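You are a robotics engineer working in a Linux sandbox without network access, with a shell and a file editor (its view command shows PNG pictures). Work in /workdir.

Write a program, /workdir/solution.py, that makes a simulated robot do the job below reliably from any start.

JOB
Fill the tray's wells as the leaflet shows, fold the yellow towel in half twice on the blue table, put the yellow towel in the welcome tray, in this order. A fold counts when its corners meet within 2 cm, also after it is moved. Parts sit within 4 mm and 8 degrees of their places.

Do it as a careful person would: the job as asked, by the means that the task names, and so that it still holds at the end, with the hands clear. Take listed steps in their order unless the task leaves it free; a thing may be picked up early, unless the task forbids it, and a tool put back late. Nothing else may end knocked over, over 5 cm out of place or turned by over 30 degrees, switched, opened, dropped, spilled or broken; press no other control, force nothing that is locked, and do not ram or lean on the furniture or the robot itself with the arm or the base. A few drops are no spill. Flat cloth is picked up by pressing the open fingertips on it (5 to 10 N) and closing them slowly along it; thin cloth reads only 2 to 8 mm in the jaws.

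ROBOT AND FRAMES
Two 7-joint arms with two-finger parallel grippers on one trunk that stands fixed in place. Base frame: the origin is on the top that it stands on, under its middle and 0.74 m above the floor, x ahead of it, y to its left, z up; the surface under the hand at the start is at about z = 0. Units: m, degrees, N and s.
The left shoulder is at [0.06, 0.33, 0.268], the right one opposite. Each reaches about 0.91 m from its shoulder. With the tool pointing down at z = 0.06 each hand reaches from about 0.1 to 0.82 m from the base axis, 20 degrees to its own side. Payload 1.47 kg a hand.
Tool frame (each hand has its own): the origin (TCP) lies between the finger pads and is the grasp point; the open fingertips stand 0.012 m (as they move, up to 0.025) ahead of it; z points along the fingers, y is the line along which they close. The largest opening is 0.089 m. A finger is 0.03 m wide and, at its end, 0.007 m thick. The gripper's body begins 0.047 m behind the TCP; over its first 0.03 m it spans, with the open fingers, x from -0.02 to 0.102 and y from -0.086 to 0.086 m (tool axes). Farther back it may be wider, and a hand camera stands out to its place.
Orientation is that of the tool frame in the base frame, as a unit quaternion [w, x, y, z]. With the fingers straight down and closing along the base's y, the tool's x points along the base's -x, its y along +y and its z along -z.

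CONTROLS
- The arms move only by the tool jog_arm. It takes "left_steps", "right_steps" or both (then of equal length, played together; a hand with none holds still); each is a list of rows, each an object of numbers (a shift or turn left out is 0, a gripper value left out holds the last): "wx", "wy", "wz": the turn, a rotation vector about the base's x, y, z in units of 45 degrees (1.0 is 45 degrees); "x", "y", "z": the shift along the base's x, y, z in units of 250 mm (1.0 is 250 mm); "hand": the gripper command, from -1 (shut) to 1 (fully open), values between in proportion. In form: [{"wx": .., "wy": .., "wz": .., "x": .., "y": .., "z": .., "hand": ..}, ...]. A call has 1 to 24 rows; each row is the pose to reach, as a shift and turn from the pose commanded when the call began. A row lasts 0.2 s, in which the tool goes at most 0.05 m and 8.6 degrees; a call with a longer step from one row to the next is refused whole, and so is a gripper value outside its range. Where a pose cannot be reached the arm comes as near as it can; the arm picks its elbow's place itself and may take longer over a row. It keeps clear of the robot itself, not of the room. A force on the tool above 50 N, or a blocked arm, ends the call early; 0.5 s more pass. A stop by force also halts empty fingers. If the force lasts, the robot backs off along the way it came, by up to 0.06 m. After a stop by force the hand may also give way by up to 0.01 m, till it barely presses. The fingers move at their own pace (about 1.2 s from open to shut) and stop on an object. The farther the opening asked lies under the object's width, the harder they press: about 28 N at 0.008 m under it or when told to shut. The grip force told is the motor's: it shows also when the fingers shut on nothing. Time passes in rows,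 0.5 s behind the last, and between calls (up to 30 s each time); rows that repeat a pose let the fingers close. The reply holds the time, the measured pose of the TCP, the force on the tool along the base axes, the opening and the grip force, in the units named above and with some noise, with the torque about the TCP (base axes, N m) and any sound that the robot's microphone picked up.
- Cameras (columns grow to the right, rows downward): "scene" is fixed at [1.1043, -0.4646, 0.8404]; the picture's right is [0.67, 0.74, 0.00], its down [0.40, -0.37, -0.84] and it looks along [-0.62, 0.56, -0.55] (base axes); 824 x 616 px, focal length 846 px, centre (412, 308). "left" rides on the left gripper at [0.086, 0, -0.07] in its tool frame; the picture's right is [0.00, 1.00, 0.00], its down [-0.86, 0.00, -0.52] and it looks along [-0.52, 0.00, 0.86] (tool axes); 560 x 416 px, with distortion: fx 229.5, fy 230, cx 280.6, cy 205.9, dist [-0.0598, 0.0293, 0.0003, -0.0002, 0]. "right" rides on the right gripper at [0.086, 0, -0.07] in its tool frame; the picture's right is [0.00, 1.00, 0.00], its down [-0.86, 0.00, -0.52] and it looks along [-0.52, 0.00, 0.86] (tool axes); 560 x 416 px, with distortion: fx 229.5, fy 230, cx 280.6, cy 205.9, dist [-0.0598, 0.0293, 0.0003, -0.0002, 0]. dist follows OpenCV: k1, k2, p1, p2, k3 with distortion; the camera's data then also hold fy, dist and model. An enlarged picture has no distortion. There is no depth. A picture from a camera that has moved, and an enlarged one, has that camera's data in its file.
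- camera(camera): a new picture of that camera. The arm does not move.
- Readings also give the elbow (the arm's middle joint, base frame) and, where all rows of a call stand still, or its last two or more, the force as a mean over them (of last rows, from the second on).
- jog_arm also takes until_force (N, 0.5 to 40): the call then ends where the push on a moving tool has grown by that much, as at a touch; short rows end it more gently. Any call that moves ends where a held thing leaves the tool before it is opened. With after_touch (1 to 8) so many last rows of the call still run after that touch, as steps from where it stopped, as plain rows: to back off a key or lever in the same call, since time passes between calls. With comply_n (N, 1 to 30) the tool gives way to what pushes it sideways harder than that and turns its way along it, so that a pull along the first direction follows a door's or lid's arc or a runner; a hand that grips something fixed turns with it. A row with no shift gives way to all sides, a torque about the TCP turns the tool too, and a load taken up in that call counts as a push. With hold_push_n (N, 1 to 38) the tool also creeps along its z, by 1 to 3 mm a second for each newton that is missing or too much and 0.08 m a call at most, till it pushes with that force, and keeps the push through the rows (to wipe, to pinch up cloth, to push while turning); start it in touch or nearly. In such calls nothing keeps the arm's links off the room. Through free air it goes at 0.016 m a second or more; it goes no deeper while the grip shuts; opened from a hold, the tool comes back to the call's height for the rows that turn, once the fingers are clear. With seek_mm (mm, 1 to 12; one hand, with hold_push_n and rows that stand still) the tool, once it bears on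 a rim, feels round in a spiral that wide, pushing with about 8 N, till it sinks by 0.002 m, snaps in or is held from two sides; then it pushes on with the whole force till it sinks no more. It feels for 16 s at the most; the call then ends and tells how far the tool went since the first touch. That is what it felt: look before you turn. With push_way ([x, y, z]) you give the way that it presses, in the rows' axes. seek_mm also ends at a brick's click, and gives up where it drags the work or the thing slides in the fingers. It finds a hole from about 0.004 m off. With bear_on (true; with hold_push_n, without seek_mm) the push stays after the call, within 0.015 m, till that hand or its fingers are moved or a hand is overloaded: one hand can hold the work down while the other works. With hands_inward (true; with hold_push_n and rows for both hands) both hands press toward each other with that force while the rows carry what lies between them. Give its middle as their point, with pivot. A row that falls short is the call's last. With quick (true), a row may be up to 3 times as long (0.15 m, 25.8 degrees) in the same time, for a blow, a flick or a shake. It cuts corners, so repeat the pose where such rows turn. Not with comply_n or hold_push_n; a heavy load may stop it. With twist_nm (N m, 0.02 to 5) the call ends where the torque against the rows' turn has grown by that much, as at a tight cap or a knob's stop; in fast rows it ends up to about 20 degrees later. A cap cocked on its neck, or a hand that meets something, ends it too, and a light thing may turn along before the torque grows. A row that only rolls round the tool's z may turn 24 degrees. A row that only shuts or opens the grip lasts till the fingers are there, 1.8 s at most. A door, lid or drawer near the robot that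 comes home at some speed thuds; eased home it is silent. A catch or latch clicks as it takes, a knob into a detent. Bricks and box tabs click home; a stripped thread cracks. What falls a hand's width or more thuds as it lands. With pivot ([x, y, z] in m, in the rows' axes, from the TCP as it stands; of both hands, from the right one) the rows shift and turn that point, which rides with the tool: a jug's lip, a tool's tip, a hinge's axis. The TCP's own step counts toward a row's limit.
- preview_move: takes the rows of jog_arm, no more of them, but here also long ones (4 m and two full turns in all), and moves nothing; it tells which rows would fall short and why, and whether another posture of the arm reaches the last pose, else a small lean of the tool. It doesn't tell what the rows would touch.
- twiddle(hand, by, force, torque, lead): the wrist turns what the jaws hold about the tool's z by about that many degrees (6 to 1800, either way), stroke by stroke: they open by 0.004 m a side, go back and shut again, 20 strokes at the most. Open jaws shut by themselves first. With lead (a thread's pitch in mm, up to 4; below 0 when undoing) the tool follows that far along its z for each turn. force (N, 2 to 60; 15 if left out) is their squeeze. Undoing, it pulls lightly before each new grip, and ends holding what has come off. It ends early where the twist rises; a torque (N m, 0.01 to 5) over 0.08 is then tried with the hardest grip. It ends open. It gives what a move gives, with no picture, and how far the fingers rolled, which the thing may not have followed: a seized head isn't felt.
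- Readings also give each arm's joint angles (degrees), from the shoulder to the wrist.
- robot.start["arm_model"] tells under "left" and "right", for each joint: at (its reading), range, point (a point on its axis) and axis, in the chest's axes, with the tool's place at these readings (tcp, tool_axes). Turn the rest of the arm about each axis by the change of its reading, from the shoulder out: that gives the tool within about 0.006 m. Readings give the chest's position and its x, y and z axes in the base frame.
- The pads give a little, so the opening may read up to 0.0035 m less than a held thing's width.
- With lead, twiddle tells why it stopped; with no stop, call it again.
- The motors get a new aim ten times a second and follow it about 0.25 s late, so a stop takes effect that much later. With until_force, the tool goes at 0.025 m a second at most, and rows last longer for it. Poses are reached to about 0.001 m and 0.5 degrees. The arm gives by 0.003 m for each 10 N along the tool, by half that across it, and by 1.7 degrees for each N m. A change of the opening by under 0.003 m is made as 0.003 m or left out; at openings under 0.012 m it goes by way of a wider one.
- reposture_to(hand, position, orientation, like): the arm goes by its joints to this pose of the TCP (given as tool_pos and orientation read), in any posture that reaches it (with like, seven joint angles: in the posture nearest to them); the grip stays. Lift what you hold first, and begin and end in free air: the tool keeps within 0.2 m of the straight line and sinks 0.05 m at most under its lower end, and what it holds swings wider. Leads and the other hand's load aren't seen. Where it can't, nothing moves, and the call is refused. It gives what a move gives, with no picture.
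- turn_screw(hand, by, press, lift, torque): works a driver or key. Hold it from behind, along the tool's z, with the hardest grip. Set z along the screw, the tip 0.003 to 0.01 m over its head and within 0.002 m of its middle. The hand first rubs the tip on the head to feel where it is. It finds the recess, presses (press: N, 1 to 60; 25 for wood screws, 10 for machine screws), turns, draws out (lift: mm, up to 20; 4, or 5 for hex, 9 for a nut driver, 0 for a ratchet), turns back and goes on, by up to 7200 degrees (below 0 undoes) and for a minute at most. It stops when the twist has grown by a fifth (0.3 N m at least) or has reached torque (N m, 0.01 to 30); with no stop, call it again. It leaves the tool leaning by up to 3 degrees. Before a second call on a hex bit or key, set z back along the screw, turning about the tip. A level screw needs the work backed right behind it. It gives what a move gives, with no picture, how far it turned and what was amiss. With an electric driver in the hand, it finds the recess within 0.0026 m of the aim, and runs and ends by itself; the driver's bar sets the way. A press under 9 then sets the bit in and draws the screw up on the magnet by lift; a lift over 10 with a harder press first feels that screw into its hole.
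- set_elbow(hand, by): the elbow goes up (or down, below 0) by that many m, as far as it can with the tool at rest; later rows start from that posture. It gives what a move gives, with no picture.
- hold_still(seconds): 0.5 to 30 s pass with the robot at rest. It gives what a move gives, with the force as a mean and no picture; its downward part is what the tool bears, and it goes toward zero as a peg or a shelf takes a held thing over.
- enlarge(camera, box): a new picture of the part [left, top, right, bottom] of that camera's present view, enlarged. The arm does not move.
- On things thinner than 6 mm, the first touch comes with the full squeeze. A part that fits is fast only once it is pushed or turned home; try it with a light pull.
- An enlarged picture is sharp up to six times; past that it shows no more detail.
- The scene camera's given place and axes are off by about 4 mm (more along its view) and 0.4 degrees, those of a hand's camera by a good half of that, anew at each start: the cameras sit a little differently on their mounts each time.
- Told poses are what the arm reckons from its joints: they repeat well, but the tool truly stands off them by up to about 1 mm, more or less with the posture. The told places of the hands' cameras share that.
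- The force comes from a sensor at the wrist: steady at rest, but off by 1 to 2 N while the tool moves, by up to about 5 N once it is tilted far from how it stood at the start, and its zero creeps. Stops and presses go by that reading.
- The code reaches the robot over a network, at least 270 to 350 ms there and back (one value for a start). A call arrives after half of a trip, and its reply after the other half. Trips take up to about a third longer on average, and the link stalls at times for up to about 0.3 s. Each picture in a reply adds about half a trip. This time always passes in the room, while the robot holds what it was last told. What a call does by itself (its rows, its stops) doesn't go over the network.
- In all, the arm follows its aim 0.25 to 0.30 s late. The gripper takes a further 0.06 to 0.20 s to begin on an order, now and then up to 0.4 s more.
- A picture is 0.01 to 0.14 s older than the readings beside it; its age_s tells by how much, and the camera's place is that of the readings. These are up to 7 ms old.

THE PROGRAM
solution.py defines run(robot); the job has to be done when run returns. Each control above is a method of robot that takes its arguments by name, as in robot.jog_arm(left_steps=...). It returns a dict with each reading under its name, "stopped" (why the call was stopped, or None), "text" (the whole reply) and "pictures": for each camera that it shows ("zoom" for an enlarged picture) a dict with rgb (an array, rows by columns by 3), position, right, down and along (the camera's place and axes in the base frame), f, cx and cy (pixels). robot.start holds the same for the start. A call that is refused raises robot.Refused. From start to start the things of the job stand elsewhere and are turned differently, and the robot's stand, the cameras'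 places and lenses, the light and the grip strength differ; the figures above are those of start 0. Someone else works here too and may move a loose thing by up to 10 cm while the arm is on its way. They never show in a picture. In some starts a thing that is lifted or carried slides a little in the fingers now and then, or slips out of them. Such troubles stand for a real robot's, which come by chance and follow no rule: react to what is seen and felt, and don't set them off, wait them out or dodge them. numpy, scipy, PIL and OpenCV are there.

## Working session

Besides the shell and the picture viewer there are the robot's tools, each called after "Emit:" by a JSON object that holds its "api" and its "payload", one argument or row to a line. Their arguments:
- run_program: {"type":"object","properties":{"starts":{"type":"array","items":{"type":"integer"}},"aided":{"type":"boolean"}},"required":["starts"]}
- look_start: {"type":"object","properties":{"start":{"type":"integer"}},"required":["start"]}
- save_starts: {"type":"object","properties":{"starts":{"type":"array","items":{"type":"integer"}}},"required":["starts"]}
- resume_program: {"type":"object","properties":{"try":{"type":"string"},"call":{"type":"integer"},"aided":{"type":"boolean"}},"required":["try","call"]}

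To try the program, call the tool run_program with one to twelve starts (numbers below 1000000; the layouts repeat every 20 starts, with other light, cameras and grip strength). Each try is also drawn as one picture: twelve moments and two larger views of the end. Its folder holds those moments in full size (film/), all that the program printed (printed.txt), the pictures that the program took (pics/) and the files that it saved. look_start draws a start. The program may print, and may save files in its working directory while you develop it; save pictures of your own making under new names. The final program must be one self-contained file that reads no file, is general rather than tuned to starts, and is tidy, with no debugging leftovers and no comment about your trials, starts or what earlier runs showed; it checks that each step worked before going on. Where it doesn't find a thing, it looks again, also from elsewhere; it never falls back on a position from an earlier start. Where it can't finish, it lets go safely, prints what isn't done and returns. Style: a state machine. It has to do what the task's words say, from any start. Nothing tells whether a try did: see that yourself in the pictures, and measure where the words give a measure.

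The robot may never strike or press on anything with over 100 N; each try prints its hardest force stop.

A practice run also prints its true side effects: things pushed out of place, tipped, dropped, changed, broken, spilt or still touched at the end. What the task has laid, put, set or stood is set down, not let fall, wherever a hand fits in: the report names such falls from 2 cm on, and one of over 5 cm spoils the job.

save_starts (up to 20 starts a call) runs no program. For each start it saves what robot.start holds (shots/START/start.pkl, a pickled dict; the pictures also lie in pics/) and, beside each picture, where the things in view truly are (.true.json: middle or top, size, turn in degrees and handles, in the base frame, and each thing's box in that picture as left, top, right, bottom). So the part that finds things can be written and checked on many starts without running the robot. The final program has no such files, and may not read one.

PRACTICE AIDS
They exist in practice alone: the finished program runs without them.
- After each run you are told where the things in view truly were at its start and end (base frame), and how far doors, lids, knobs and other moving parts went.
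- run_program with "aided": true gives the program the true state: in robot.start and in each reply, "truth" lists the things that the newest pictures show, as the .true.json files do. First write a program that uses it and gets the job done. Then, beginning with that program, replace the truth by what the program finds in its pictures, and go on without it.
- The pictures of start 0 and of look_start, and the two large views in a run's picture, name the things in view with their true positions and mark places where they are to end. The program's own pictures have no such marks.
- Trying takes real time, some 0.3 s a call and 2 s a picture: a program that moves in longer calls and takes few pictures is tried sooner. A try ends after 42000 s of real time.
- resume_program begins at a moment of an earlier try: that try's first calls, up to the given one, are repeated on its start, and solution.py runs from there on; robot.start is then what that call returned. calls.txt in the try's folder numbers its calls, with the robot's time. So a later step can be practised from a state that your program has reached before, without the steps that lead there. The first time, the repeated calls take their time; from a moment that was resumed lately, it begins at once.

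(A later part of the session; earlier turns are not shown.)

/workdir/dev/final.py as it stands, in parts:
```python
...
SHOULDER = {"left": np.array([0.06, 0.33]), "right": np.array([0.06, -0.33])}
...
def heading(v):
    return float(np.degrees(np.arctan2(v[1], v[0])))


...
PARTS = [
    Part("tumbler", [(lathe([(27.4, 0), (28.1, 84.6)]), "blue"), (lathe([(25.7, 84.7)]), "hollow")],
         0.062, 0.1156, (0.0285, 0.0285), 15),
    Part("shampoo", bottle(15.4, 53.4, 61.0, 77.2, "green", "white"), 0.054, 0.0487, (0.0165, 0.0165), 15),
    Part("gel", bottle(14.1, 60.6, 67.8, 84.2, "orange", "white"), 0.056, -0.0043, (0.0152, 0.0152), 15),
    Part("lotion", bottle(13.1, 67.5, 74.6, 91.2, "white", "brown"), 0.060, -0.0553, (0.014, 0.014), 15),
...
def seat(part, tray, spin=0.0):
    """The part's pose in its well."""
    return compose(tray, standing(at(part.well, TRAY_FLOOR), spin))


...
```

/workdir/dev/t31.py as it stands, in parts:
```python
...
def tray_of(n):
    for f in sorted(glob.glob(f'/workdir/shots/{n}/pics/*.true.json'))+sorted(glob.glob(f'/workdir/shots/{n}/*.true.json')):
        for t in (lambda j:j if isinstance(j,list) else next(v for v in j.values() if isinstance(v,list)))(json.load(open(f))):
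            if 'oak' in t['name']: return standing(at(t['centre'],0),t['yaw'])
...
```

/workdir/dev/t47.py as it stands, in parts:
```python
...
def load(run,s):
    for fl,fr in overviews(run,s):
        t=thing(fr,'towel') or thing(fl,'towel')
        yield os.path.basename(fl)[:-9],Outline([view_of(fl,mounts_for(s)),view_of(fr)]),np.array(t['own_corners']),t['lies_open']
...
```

```bash
cd /workdir/runs; ls 057_start48/film 057_start48/pics | head -50 | tr '\n' ' '; grep -v "preview_move" 057_start52/log.txt | cut -c1-170 | awk '/^# /{c++} c>=13 && c<=34' | head -90; tail -32 057_start52/log.txt | cut -c1-150
```

```text
057_start48/film: 00_0s.png 01_48s.png 02_114s.png 03_184s.png 04_290s.png 05_461s.png 06_711s.png 07_878s.png 08_1081s.png 09_1334s.png 10_1642s.png 11_2009s.png  057_start48/pics: 000_left.json 000_left.png 000_right.json 000_right.png 000_scene.json 000_scene.png 006_left.json 006_left.png 007_right.json 007_right.png 012_left.json 012_left.png 016_left.json 016_left.png 026_left.json 026_left.png 028_left.json 028_left.png 035_left.json 035_left.png 041_left.json 041_left.png 051_left.json 051_left.png 053_left.json 053_left.png 058_left.json 058_left.png 066_left.json 066_left.png 073_left.json 073_left.png 082_left.json 082_left.png 084_left.json # SEAT 76
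78 t=165/586 jog_arm {'left_steps': 24}  |l [0.3718, 0.4368, 0.1784] o=0.0256 F=[-0.3, -0.1, -0.1]
79 t=169/599 jog_arm {'left_steps': 16}  |l [0.1221, 0.5605, 0.18] o=0.0256 F=[-0.1, 0.1, 0.0]
80 t=0/601 camera {'camera': 'left'} 
81 t=172/610 jog_arm {'left_steps': 4}  |l [0.1233, 0.5628, 0.1024] o=0.0256 F=[0.2, -0.5, 0.2]
82 t=0/612 camera {'camera': 'left'} 
83 t=174/617 jog_arm {'left_steps': 1}  |l [0.1232, 0.5639, 0.0985] o=0.0256 F=[-0.4, -0.2, 0.1]
84 t=176/625 jog_arm {'left_steps': 2, 'until_force': 3}  |l [0.1232, 0.5633, 0.0654] o=0.0256 F=[-0.3, 0.0, 1.0] stopped in row 2 (left hand): the force on the tool chan
85 t=178/630 jog_arm {'left_steps': 1}  |l [0.1232, 0.5633, 0.0654] o=0.0378 F=[0.0, 0.2, 0.6]
86 t=179/634 jog_arm {'left_steps': 3}  |l [0.1233, 0.5632, 0.1403] o=0.0378 F=[0.0, 0.2, 0.8]
87 t=0/636 camera {'camera': 'left'} 
# CHOOSE 87
# TAKE 87
89 t=186/654 jog_arm {'left_steps': 24}  |l [0.4105, 0.2616, 0.1412] o=0.0707 F=[-0.2, 0.0, 0.4]
90 t=190/666 jog_arm {'left_steps': 16}  |l [0.3001, -0.2407, 0.1417] o=0.0707 F=[-0.5, 0.2, 0.1]
91 t=0/668 camera {'camera': 'left'} 
92 t=192/672 jog_arm {'left_steps': 1}  |l [0.2996, -0.2397, 0.1286] o=0.0707 F=[-0.1, 0.3, 0.5]
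93 t=196/685 jog_arm {'left_steps': 2, 'until_force': 6}  |l [0.3007, -0.2394, 0.0545] o=0.0707 F=[-0.2, 0.2, 0.7]
94 t=198/693 jog_arm {'left_steps': 1}  |l [0.3006, -0.2393, 0.0547] o=0.0486 F=[0.0, 0.4, 0.9]
95 t=201/704 jog_arm {'left_steps': 8}  |l [0.2996, -0.2401, 0.1702] o=0.0486 F=[-0.3, 0.2, 0.3]
# SEAT 95
96 t=205/720 jog_arm {'left_steps': 10}  |l [0.459, 0.1423, 0.2599] o=0.0486 F=[0.0, 0.2, 0.1]
97 t=209/739 reposture_to {'hand': 'left'}  |l [0.3713, 0.6407, 0.2597] o=0.0486 F=[-0.1, -0.1, 0.2]
# SET_DOWN 98
99 t=214/759 reposture_to {'hand': 'left'}  |l [0.459, 0.1431, 0.2596] o=0.0486 F=[-0.1, 0.2, 0.0]
101 t=217/771 jog_arm {'left_steps': 7}  |l [0.3302, -0.0289, 0.1703] o=0.0486 F=[0.0, 0.3, -0.4]
102 t=0/774 camera {'camera': 'left'} 
103 t=220/783 jog_arm {'left_steps': 5}  |l [0.3313, -0.0298, 0.0799] o=0.0486 F=[0.3, -0.2, -0.4]
104 t=222/791 jog_arm {'left_steps': 1, 'until_force': 3}  |l [0.3315, -0.0292, 0.0548] o=0.0486 F=[-0.4, 0.0, 0.5] stopped in row 1 (left hand): the force on the tool ch
105 t=223/795 jog_arm {'left_steps': 1}  |l [0.3316, -0.0292, 0.0547] o=0.0704 F=[-0.3, 0.1, 0.3]
106 t=225/801 jog_arm {'left_steps': 4}  |l [0.3307, -0.0293, 0.1422] o=0.0704 F=[0.1, 0.4, 0.3]
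# CHOOSE 106
# TAKE 106
108 t=227/808 jog_arm {'left_steps': 2}  |l [0.331, -0.03, 0.14] o=0.0704 F=[-0.3, -0.1, 0.6]
109 t=0/810 camera {'camera': 'left'} 
110 t=229/815 jog_arm {'left_steps': 1}  |l [0.3305, -0.0292, 0.125] o=0.0704 F=[0.0, -0.1, 0.8]
111 t=232/829 jog_arm {'left_steps': 2, 'until_force': 6}  |l [0.3306, -0.0289, 0.0553] o=0.0704 F=[-0.1, 0.2, 0.4]
112 t=235/840 jog_arm {'left_steps': 1}  |l [0.33, -0.0296, 0.0558] o=0.0486 F=[0.1, -0.2, 0.4]
113 t=237/856 jog_arm {'left_steps': 8}  |l [0.331, -0.029, 0.1698] o=0.0486 F=[0.0, -0.4, -0.2]
# SET_DOWN 113
115 t=239/868 jog_arm {'left_steps': 1}  |l [0.3298, -0.0305, 0.1709] o=0.0486 F=[-0.5, -0.3, 0.0]
116 t=0/871 camera {'camera': 'left'} 
117 t=241/888 jog_arm {'left_steps': 5}  |l [0.33, -0.0304, 0.081] o=0.0486 F=[-0.2, -0.4, 0.0]
118 t=244/903 jog_arm {'left_steps': 1, 'until_force': 3}  |l [0.3306, -0.0294, 0.0554] o=0.0486 F=[-0.1, 0.2, 0.3] stopped in row 1 (left hand): the force on the tool ch
119 t=245/911 jog_arm {'left_steps': 1}  |l [0.3306, -0.0296, 0.0554] o=0.0704 F=[-0.1, 0.2, 0.4]
120 t=247/918 jog_arm {'left_steps': 4}  |l [0.3303, -0.0293, 0.1407] o=0.0704 F=[-0.1, -0.1, 0.5]
# CHOOSE 120
# TAKE 120
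122 t=249/925 jog_arm {'left_steps': 1}  |l [0.3302, -0.0294, 0.139] o=0.0701 F=[0.0, -0.2, 0.6]
123 t=0/929 camera {'camera': 'left'} 
124 t=250/936 jog_arm {'left_steps': 1}  |l [0.3301, -0.0307, 0.1261] o=0.0704 F=[-0.5, -0.2, 0.6]
125 t=254/955 jog_arm {'left_steps': 2, 'until_force': 6}  |l [0.3293, -0.0292, 0.0543] o=0.0704 F=[-0.1, 0.0, 0.9]
126 t=256/966 jog_arm {'left_steps': 1}  |l [0.3291, -0.0294, 0.0545] o=0.0486 F=[0.0, -0.1, 1.1]
127 t=259/979 jog_arm {'left_steps': 8}  |l [0.3296, -0.0308, 0.1698] o=0.0486 F=[-0.3, -0.4, -0.1]
# SET_DOWN 127
129 t=260/989 jog_arm {'left_steps': 1}  |l [0.3306, -0.0296, 0.1696] o=0.0486 F=[-0.2, -0.6, -0.1]
130 t=0/993 camera {'camera': 'left'} 
131 t=263/1008 jog_arm {'left_steps': 5}  |l [0.3305, -0.0305, 0.0798] o=0.0486 F=[0.1, 0.0, -0.2]
132 t=265/1023 jog_arm {'left_steps': 1, 'until_force': 3}  |l [0.3313, -0.0297, 0.0545] o=0.0486 F=[-0.5, 0.2, 1.5] stopped in row 1 (left hand): the force on the tool c
133 t=267/1033 jog_arm {'left_steps': 1}  |l [0.3314, -0.0298, 0.0544] o=0.0701 F=[-0.4, -0.2, 0.6]
134 t=268/1040 jog_arm {'left_steps': 4}  |l [0.3307, -0.0299, 0.1408] o=0.0701 F=[-0.5, -0.2, 0.5]
# CHOOSE 134
# TAKE 134
136 t=270/1049 jog_arm {'left_steps': 1}  |l [0.3302, -0.0292, 0.1395] o=0.0701 F=[0.3, -0.1, 0.7]
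137 t=0/1052 camera {'camera': 'left'} 
138 t=272/1058 jog_arm {'left_steps': 1}  |l [0.3313, -0.0299, 0.1251] o=0.0701 F=[-0.8, -0.6, 0.4]
139 t=276/1074 jog_arm {'left_steps': 2, 'until_force': 6}  |l [0.33, -0.03, 0.0552] o=0.0701 F=[0.0, -0.2, 0.4]
140 t=278/1086 jog_arm {'left_steps': 1}  |l [0.3299, -0.0301, 0.0554] o=0.0486 F=[-0.2, -0.2, 0.5]
141 t=281/1102 jog_arm {'left_steps': 9}  |l [0.3303, -0.0298, 0.1697] o=0.0486 F=[0.0, -0.1, -0.2]
# SET_DOWN 141
143 t=282/1113 jog_arm {'left_steps': 1}  |l [0.33, -0.0309, 0.1701] o=0.0486 F=[-0.2, -0.3, -0.2]
144 t=0/1117 camera {'camera': 'left'} 
145 t=285/1131 jog_arm {'left_steps': 5}  |l [0.3307, -0.0308, 0.0811] o=0.0486 F=[-0.6, 0.0, -0.3]
146 t=287/1148 jog_arm {'left_steps': 1, 'until_force': 3}  |l [0.3314, -0.0309, 0.0552] o=0.0486 F=[0.1, -0.5, 0.8] stopped in row 1 (left hand): the force on the tool c
147 t=288/1155 jog_arm {'left_steps': 1}  |l [0.3313, -0.0308, 0.0552] o=0.0701 F=[-0.1, -0.3, 0.4]
148 t=290/1165 jog_arm {'left_steps': 4}  |l [0.3305, -0.03, 0.14] o=0.0701 F=[-0.3, -0.3, 0.6]
# CHOOSE 148
# TAKE 148
150 t=292/1174 jog_arm {'left_steps': 1}  |l [0.3315, -0.0307, 0.14] o=0.0701 F=[-0.5, -0.5, 0.4]
151 t=0/1177 camera {'camera': 'left'} 
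152 t=294/1184 jog_arm {'left_steps': 1}  |l [0.3293, -0.0319, 0.1248] o=0.0701 F=[0.0, -0.1, 0.4]
153 t=298/1204 jog_arm {'left_steps': 2, 'until_force': 6}  |l [0.3297, -0.0301, 0.0556] o=0.0701 F=[0.1, -0.1, 0.5]
154 t=300/1220 jog_arm {'left_steps': 1}  |l [0.33, -0.0303, 0.0556] o=0.0486 F=[0.0, -0.1, 0.7]
155 t=302/1240 jog_arm {'left_steps': 8}  |l [0.3303, -0.0307, 0.1699] o=0.0486 F=[0.1, -0.1, -0.1]
# SET_DOWN 155
157 t=304/1251 jog_arm {'left_steps': 1}  |l [0.33, -0.0293, 0.1699] o=0.0486 F=[-0.4, -0.3, -0.1]
158 t=0/1255 camera {'camera': 'left'} 
159 t=306/1271 jog_arm {'left_steps': 5}  |l [0.3301, -0.0304, 0.0807] o=0.0486 F=[-0.2, -0.1, -0.3]
160 t=309/1290 jog_arm {'left_steps': 1, 'until_force': 3}  |l [0.3309, -0.0307, 0.0554] o=0.0486 F=[0.2, 0.0, 0.7] stopped in row 1 (left hand): the force on the tool ch
161 t=310/1300 jog_arm {'left_steps': 1}  |l [0.3308, -0.0308, 0.0554] o=0.0701 F=[0.0, -0.1, 0.2]
630 t=1040/4077 jog_arm {'left_steps': 1}  |l [0.3295, -0.0311, 0.0554] o=0.0486 F=[0.1, 0.3, 1.0]
631 t=1042/4085 jog_arm {'left_steps': 8}  |l [0.3304, -0.0313, 0.1698] o=0.0486 F=[0.1, 0.3, 0.3]
# SET_DOWN 631
632 t=0/4087 preview_move {'left_steps': 5} 
633 t=1044/4091 jog_arm {'left_steps': 1}  |l [0.3295, -0.0304, 0.1706] o=0.0486 F=[0.2, 0.2, 0.2]
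634 t=0/4093 camera {'camera': 'left'} 
635 t=1046/4100 jog_arm {'left_steps': 5}  |l [0.331, -0.0311, 0.0804] o=0.0486 F=[0.3, 0.5, 0.5]
636 t=1048/4107 jog_arm {'left_steps': 1, 'until_force': 3}  |l [0.3305, -0.0317, 0.0554] o=0.0486 F=[0.3, -0.1, 1.4] stopped in row 1 (left hand): th
637 t=1050/4112 jog_arm {'left_steps': 1}  |l [0.3305, -0.0316, 0.0553] o=0.0701 F=[0.4, 0.2, 1.1]
638 t=1052/4116 jog_arm {'left_steps': 4}  |l [0.3306, -0.0311, 0.14] o=0.0701 F=[0.2, -0.1, 0.9]
# CHOOSE 638
# TAKE 638
639 t=0/4117 preview_move {'left_steps': 12} 
640 t=1053/4120 jog_arm {'left_steps': 1}  |l [0.3299, -0.0306, 0.1397] o=0.0701 F=[0.7, 0.3, 0.7]
641 t=0/4122 camera {'camera': 'left'} 
642 t=1055/4124 jog_arm {'left_steps': 1}  |l [0.3293, -0.0318, 0.1258] o=0.0704 F=[0.2, 0.4, 1.2]
643 t=1059/4133 jog_arm {'left_steps': 2, 'until_force': 6}  |l [0.3288, -0.0313, 0.0548] o=0.0701 F=[0.2, 0.4, 1.2]
644 t=1061/4139 jog_arm {'left_steps': 1}  |l [0.3288, -0.0313, 0.0547] o=0.0486 F=[0.3, 0.5, 1.3]
645 t=1064/4146 jog_arm {'left_steps': 8}  |l [0.3286, -0.0319, 0.1704] o=0.0486 F=[0.5, 0.1, 0.4]
# SET_DOWN 645
646 t=0/4147 preview_move {'left_steps': 5} 
647 t=1065/4150 jog_arm {'left_steps': 1}  |l [0.3302, -0.0293, 0.1698] o=0.0486 F=[0.0, 0.2, 0.9]
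648 t=0/4152 camera {'camera': 'left'} 
649 t=1068/4159 jog_arm {'left_steps': 5}  |l [0.3301, -0.031, 0.0798] o=0.0486 F=[0.2, 0.0, 0.5]
650 t=1070/4163 jog_arm {'left_steps': 1, 'until_force': 3}  |l [0.3298, -0.0308, 0.0545] o=0.0486 F=[0.0, 0.2, 0.8] stopped in row 1 (left hand): the
651 t=1072/4169 jog_arm {'left_steps': 1}  |l [0.3303, -0.0305, 0.0544] o=0.0701 F=[0.2, 0.5, 0.9]
652 t=1074/4172 jog_arm {'left_steps': 4}  |l [0.3304, -0.0302, 0.1405] o=0.0701 F=[0.5, 0.3, 1.1]
# CHOOSE 652
653 t=1075/4176 jog_arm {'left_steps': 1}  |l [0.3305, -0.0304, 0.1404] o=0.089 F=[0.3, 0.3, 1.4]
654 t=1076/4179 jog_arm {'left_steps': 1}  |l [0.3303, -0.0301, 0.1597] o=0.089 F=[0.4, 0.1, 1.1]
655 t=1078/4183 jog_arm {'right_steps': 1}  |r [0.3306, -0.6208, 0.3201] o=0.089 F=[0.3, -0.4, -0.4]
656 t=1079/4186 jog_arm {'right_steps': 1}  |r [0.3307, -0.6207, 0.3201] o=0.089 F=[0.4, -0.3, -0.3]
```

View /workdir/runs/057_start48/film.png

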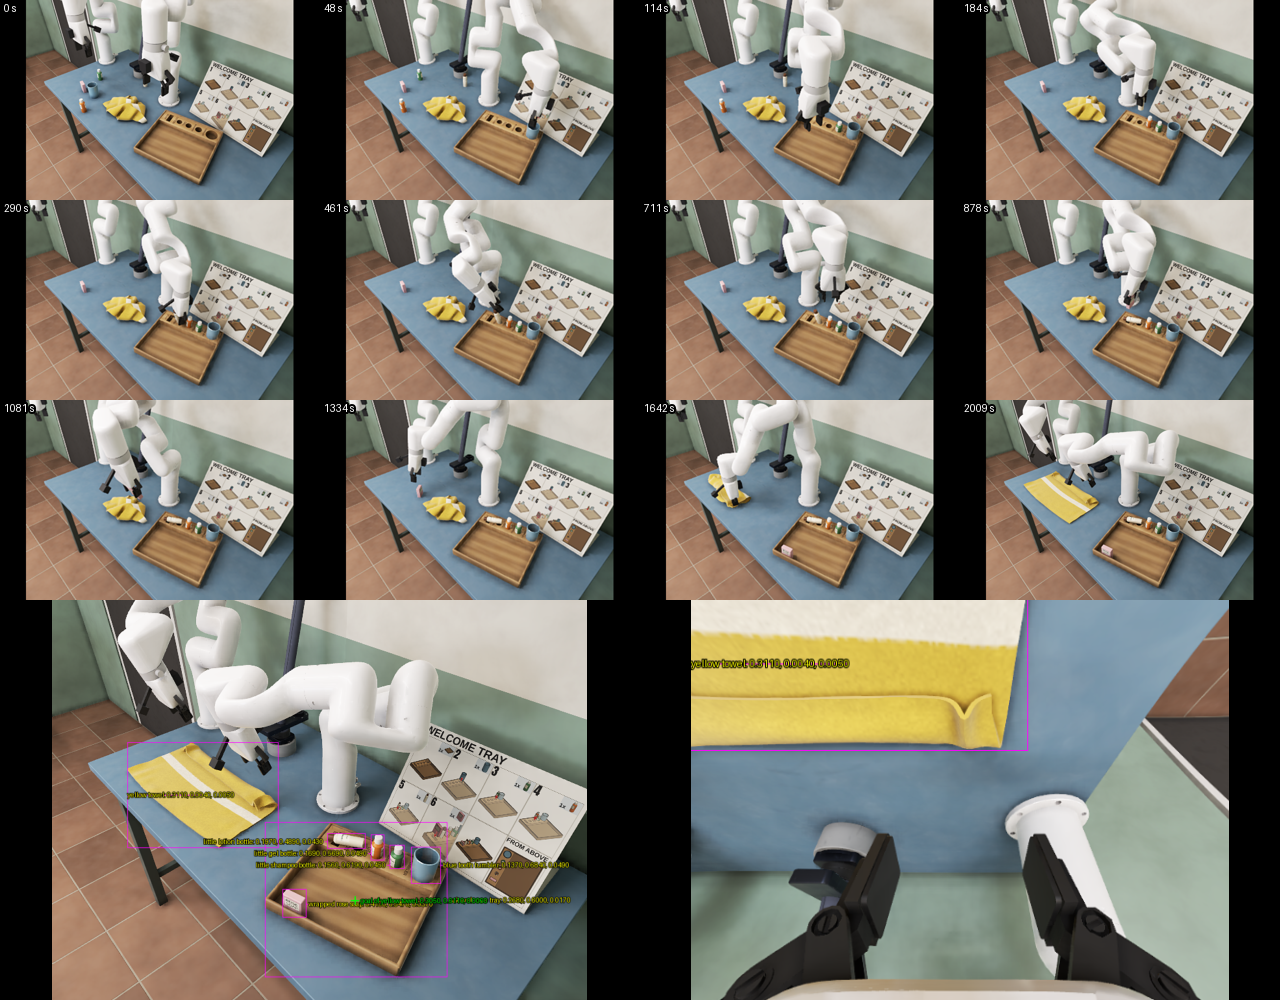

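```bash
cd /workdir/dev; cat > t73.py <<'EOF'
from mock import *
import sys
for n in range(20):
    t=tray_of(n); W=[seat(p,t).p[:2] for p in PARTS]; d=[np.linalg.norm(w-SHOULDER['left']) for w in W]; k=int(np.argmin(d))
    print(n,t.p[:2].round(3),round(heading(t.R[:,0])),PARTS[k].name,W[k].round(3),round(d[k],3))
EOF
python3 t73.py; ls -d /workdir/runs/*start12 /workdir/runs/*start32 /workdir/runs/*start8 /workdir/runs/*start28; python3 - <<'EOF'
import json
for s in ('057_start48','057_start52','057_start44'):
    j=json.load(open(f'/workdir/runs/{s}/pics/000_scene.json')); print(s,j['position'])
EOF
cat go.py
```

```text
0 [0.231 0.631] -168 tumbler [0.357 0.54 ] 0.363
1 [0.244 0.678] 78 tumbler [0.109 0.6  ] 0.275
2 [0.279 0.588] 89 tumbler [0.162 0.486] 0.186
3 [0.278 0.709] 125 tumbler [0.243 0.558] 0.292
4 [0.273 0.624] -23 soap [0.134 0.563] 0.245
5 [0.248 0.593] -104 soap [0.167 0.72 ] 0.405
6 [0.242 0.632] 163 tumbler [0.308 0.491] 0.295
7 [0.259 0.708] -23 soap [0.12  0.647] 0.323
8 [0.257 0.594] 16 soap [0.187 0.46 ] 0.182
9 [0.269 0.602] 64 shampoo [0.18 0.53] 0.233
10 [0.308 0.49 ] -172 tumbler [0.427 0.39 ] 0.372
11 [0.277 0.674] 71 tumbler [0.134 0.613] 0.293
12 [0.236 0.597] -11 soap [0.113 0.509] 0.187
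13 [0.267 0.703] 8 soap [0.179 0.58 ] 0.277
14 [0.29  0.633] 66 tumbler [0.142 0.585] 0.268
15 [0.271 0.617] -125 gel [0.327 0.705] 0.46
16 [0.245 0.663] -13 soap [0.119 0.579] 0.256
17 [0.237 0.612] 14 soap [0.163 0.48 ] 0.182
18 [0.266 0.59 ] -77 soap [0.136 0.667] 0.345
19 [0.265 0.619] -120 lotion [0.269 0.737] 0.457
/workdir/runs/011_start12
/workdir/runs/011_start8
/workdir/runs/037_start12
/workdir/runs/037_start8
/workdir/runs/044_start28
/workdir/runs/045_start32
057_start48 [0.7791, 0.9937, 0.8006]
057_start52 [0.8024, 0.9976, 0.8565]
057_start44 [1.4834, -1.2427, 1.4794]
"""dev driver"""
import os,pickle,traceback,time
from p7_towel import *
import p7_towel
from dbg import Spy
def start_no(): return int(os.getcwd().split('start')[-1].split('/')[0])
def cstr(s):
    t=s.thing('towel'); C=np.array(t['own_corners'])*1000
    D=np.linalg.norm(C[:,None,:2]-C[:,:2],axis=2)
    if D.max()<60: return 'SPREAD %.0f '%D.max()+' '.join('%d,%d,%d'%tuple(c) for c in (C-[*C[C[:,2].argmin(),:2],0])[np.argsort(C[:,2])])
    if max(D[0,3],D[1,2])<60: return 'strip '+' '.join('%d,%d,%d'%tuple(c) for c in C)
    return 'o%.2f'%t['lies_open']
def drive(s,job,state,stop=(),limit=200,quiet=(State.CHOOSE,),seconds=5400):
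    trail=[]; rec=0
    try:
        for _ in range(limit):
            if state is State.DONE or state in stop or time.time()-s.t0>seconds: break
            n0=s.n; s.log('#',state.name,s.n); s.corner_zoom=state in(State.CHECK_STRIP,State.CHECK_PACKET,State.STOW,State.CHECK_STOWED); nxt=job.step(state)
            c=job.parts.carry
            if job.stage is job.parts:
                if state not in quiet: trail.append(state.name[:3].lower()+(':'+c.part.name[:3]+c.hand[0] if state is State.TAKE else ''))
            else:
                if trail: print(' '.join(trail)); trail=[]
                if state in(State.VIEW_TOWEL,State.CHECK_STRIP,State.CHECK_PACKET,State.CHECK_STOWED):
                    try: print(f"{s.n} {state.name[:1]+state.name[6:9]} {cstr(s)} >{nxt.name[:4]}")
                    except StopIteration: print(n0,state.name,'>',nxt.name)
            rec=rec+1 if nxt is State.RECOVER and state is State.RECOVER else 0
            if rec>3: break
            state=nxt
    except GiveUp as e: print('GIVEUP',e)
    except Exception: print(traceback.format_exc()[-900:])
    if trail: print(' '.join(trail))
    print('end',state.name,'call',s.n,'t',round(s.last['t']),'real',round(time.time()-s.t0))
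def resumed(robot):
    s=Spy(robot); n=start_no()
    st=pickle.load(open(f'/workdir/starts/{n}.pkl','rb')); job=Job(s,st)
    s.camera(camera='scene'); t=s.thing('oak'); job.scene.tray=standing(at(t['centre'],0),t['yaw']); job.scene.seated=list(PARTS); job.stage=job.towel
    return s,job
def fresh(robot):
    os.makedirs('/workdir/starts',exist_ok=True); pickle.dump(dict(robot.start),open(f'/workdir/starts/{start_no()}.pkl','wb'))
    s=Spy(robot); return s,Job(s,robot.start)
```

```bash
cd /workdir/runs/057_start48/film; python3 -c "
import cv2,numpy as np
a=[cv2.imread(f) for f in ('03_184s.png','04_290s.png')]; print(a[0].shape); cv2.imwrite('/workdir/view/a.jpg',np.hstack(a))"
```

```text
(400, 640, 3)
```

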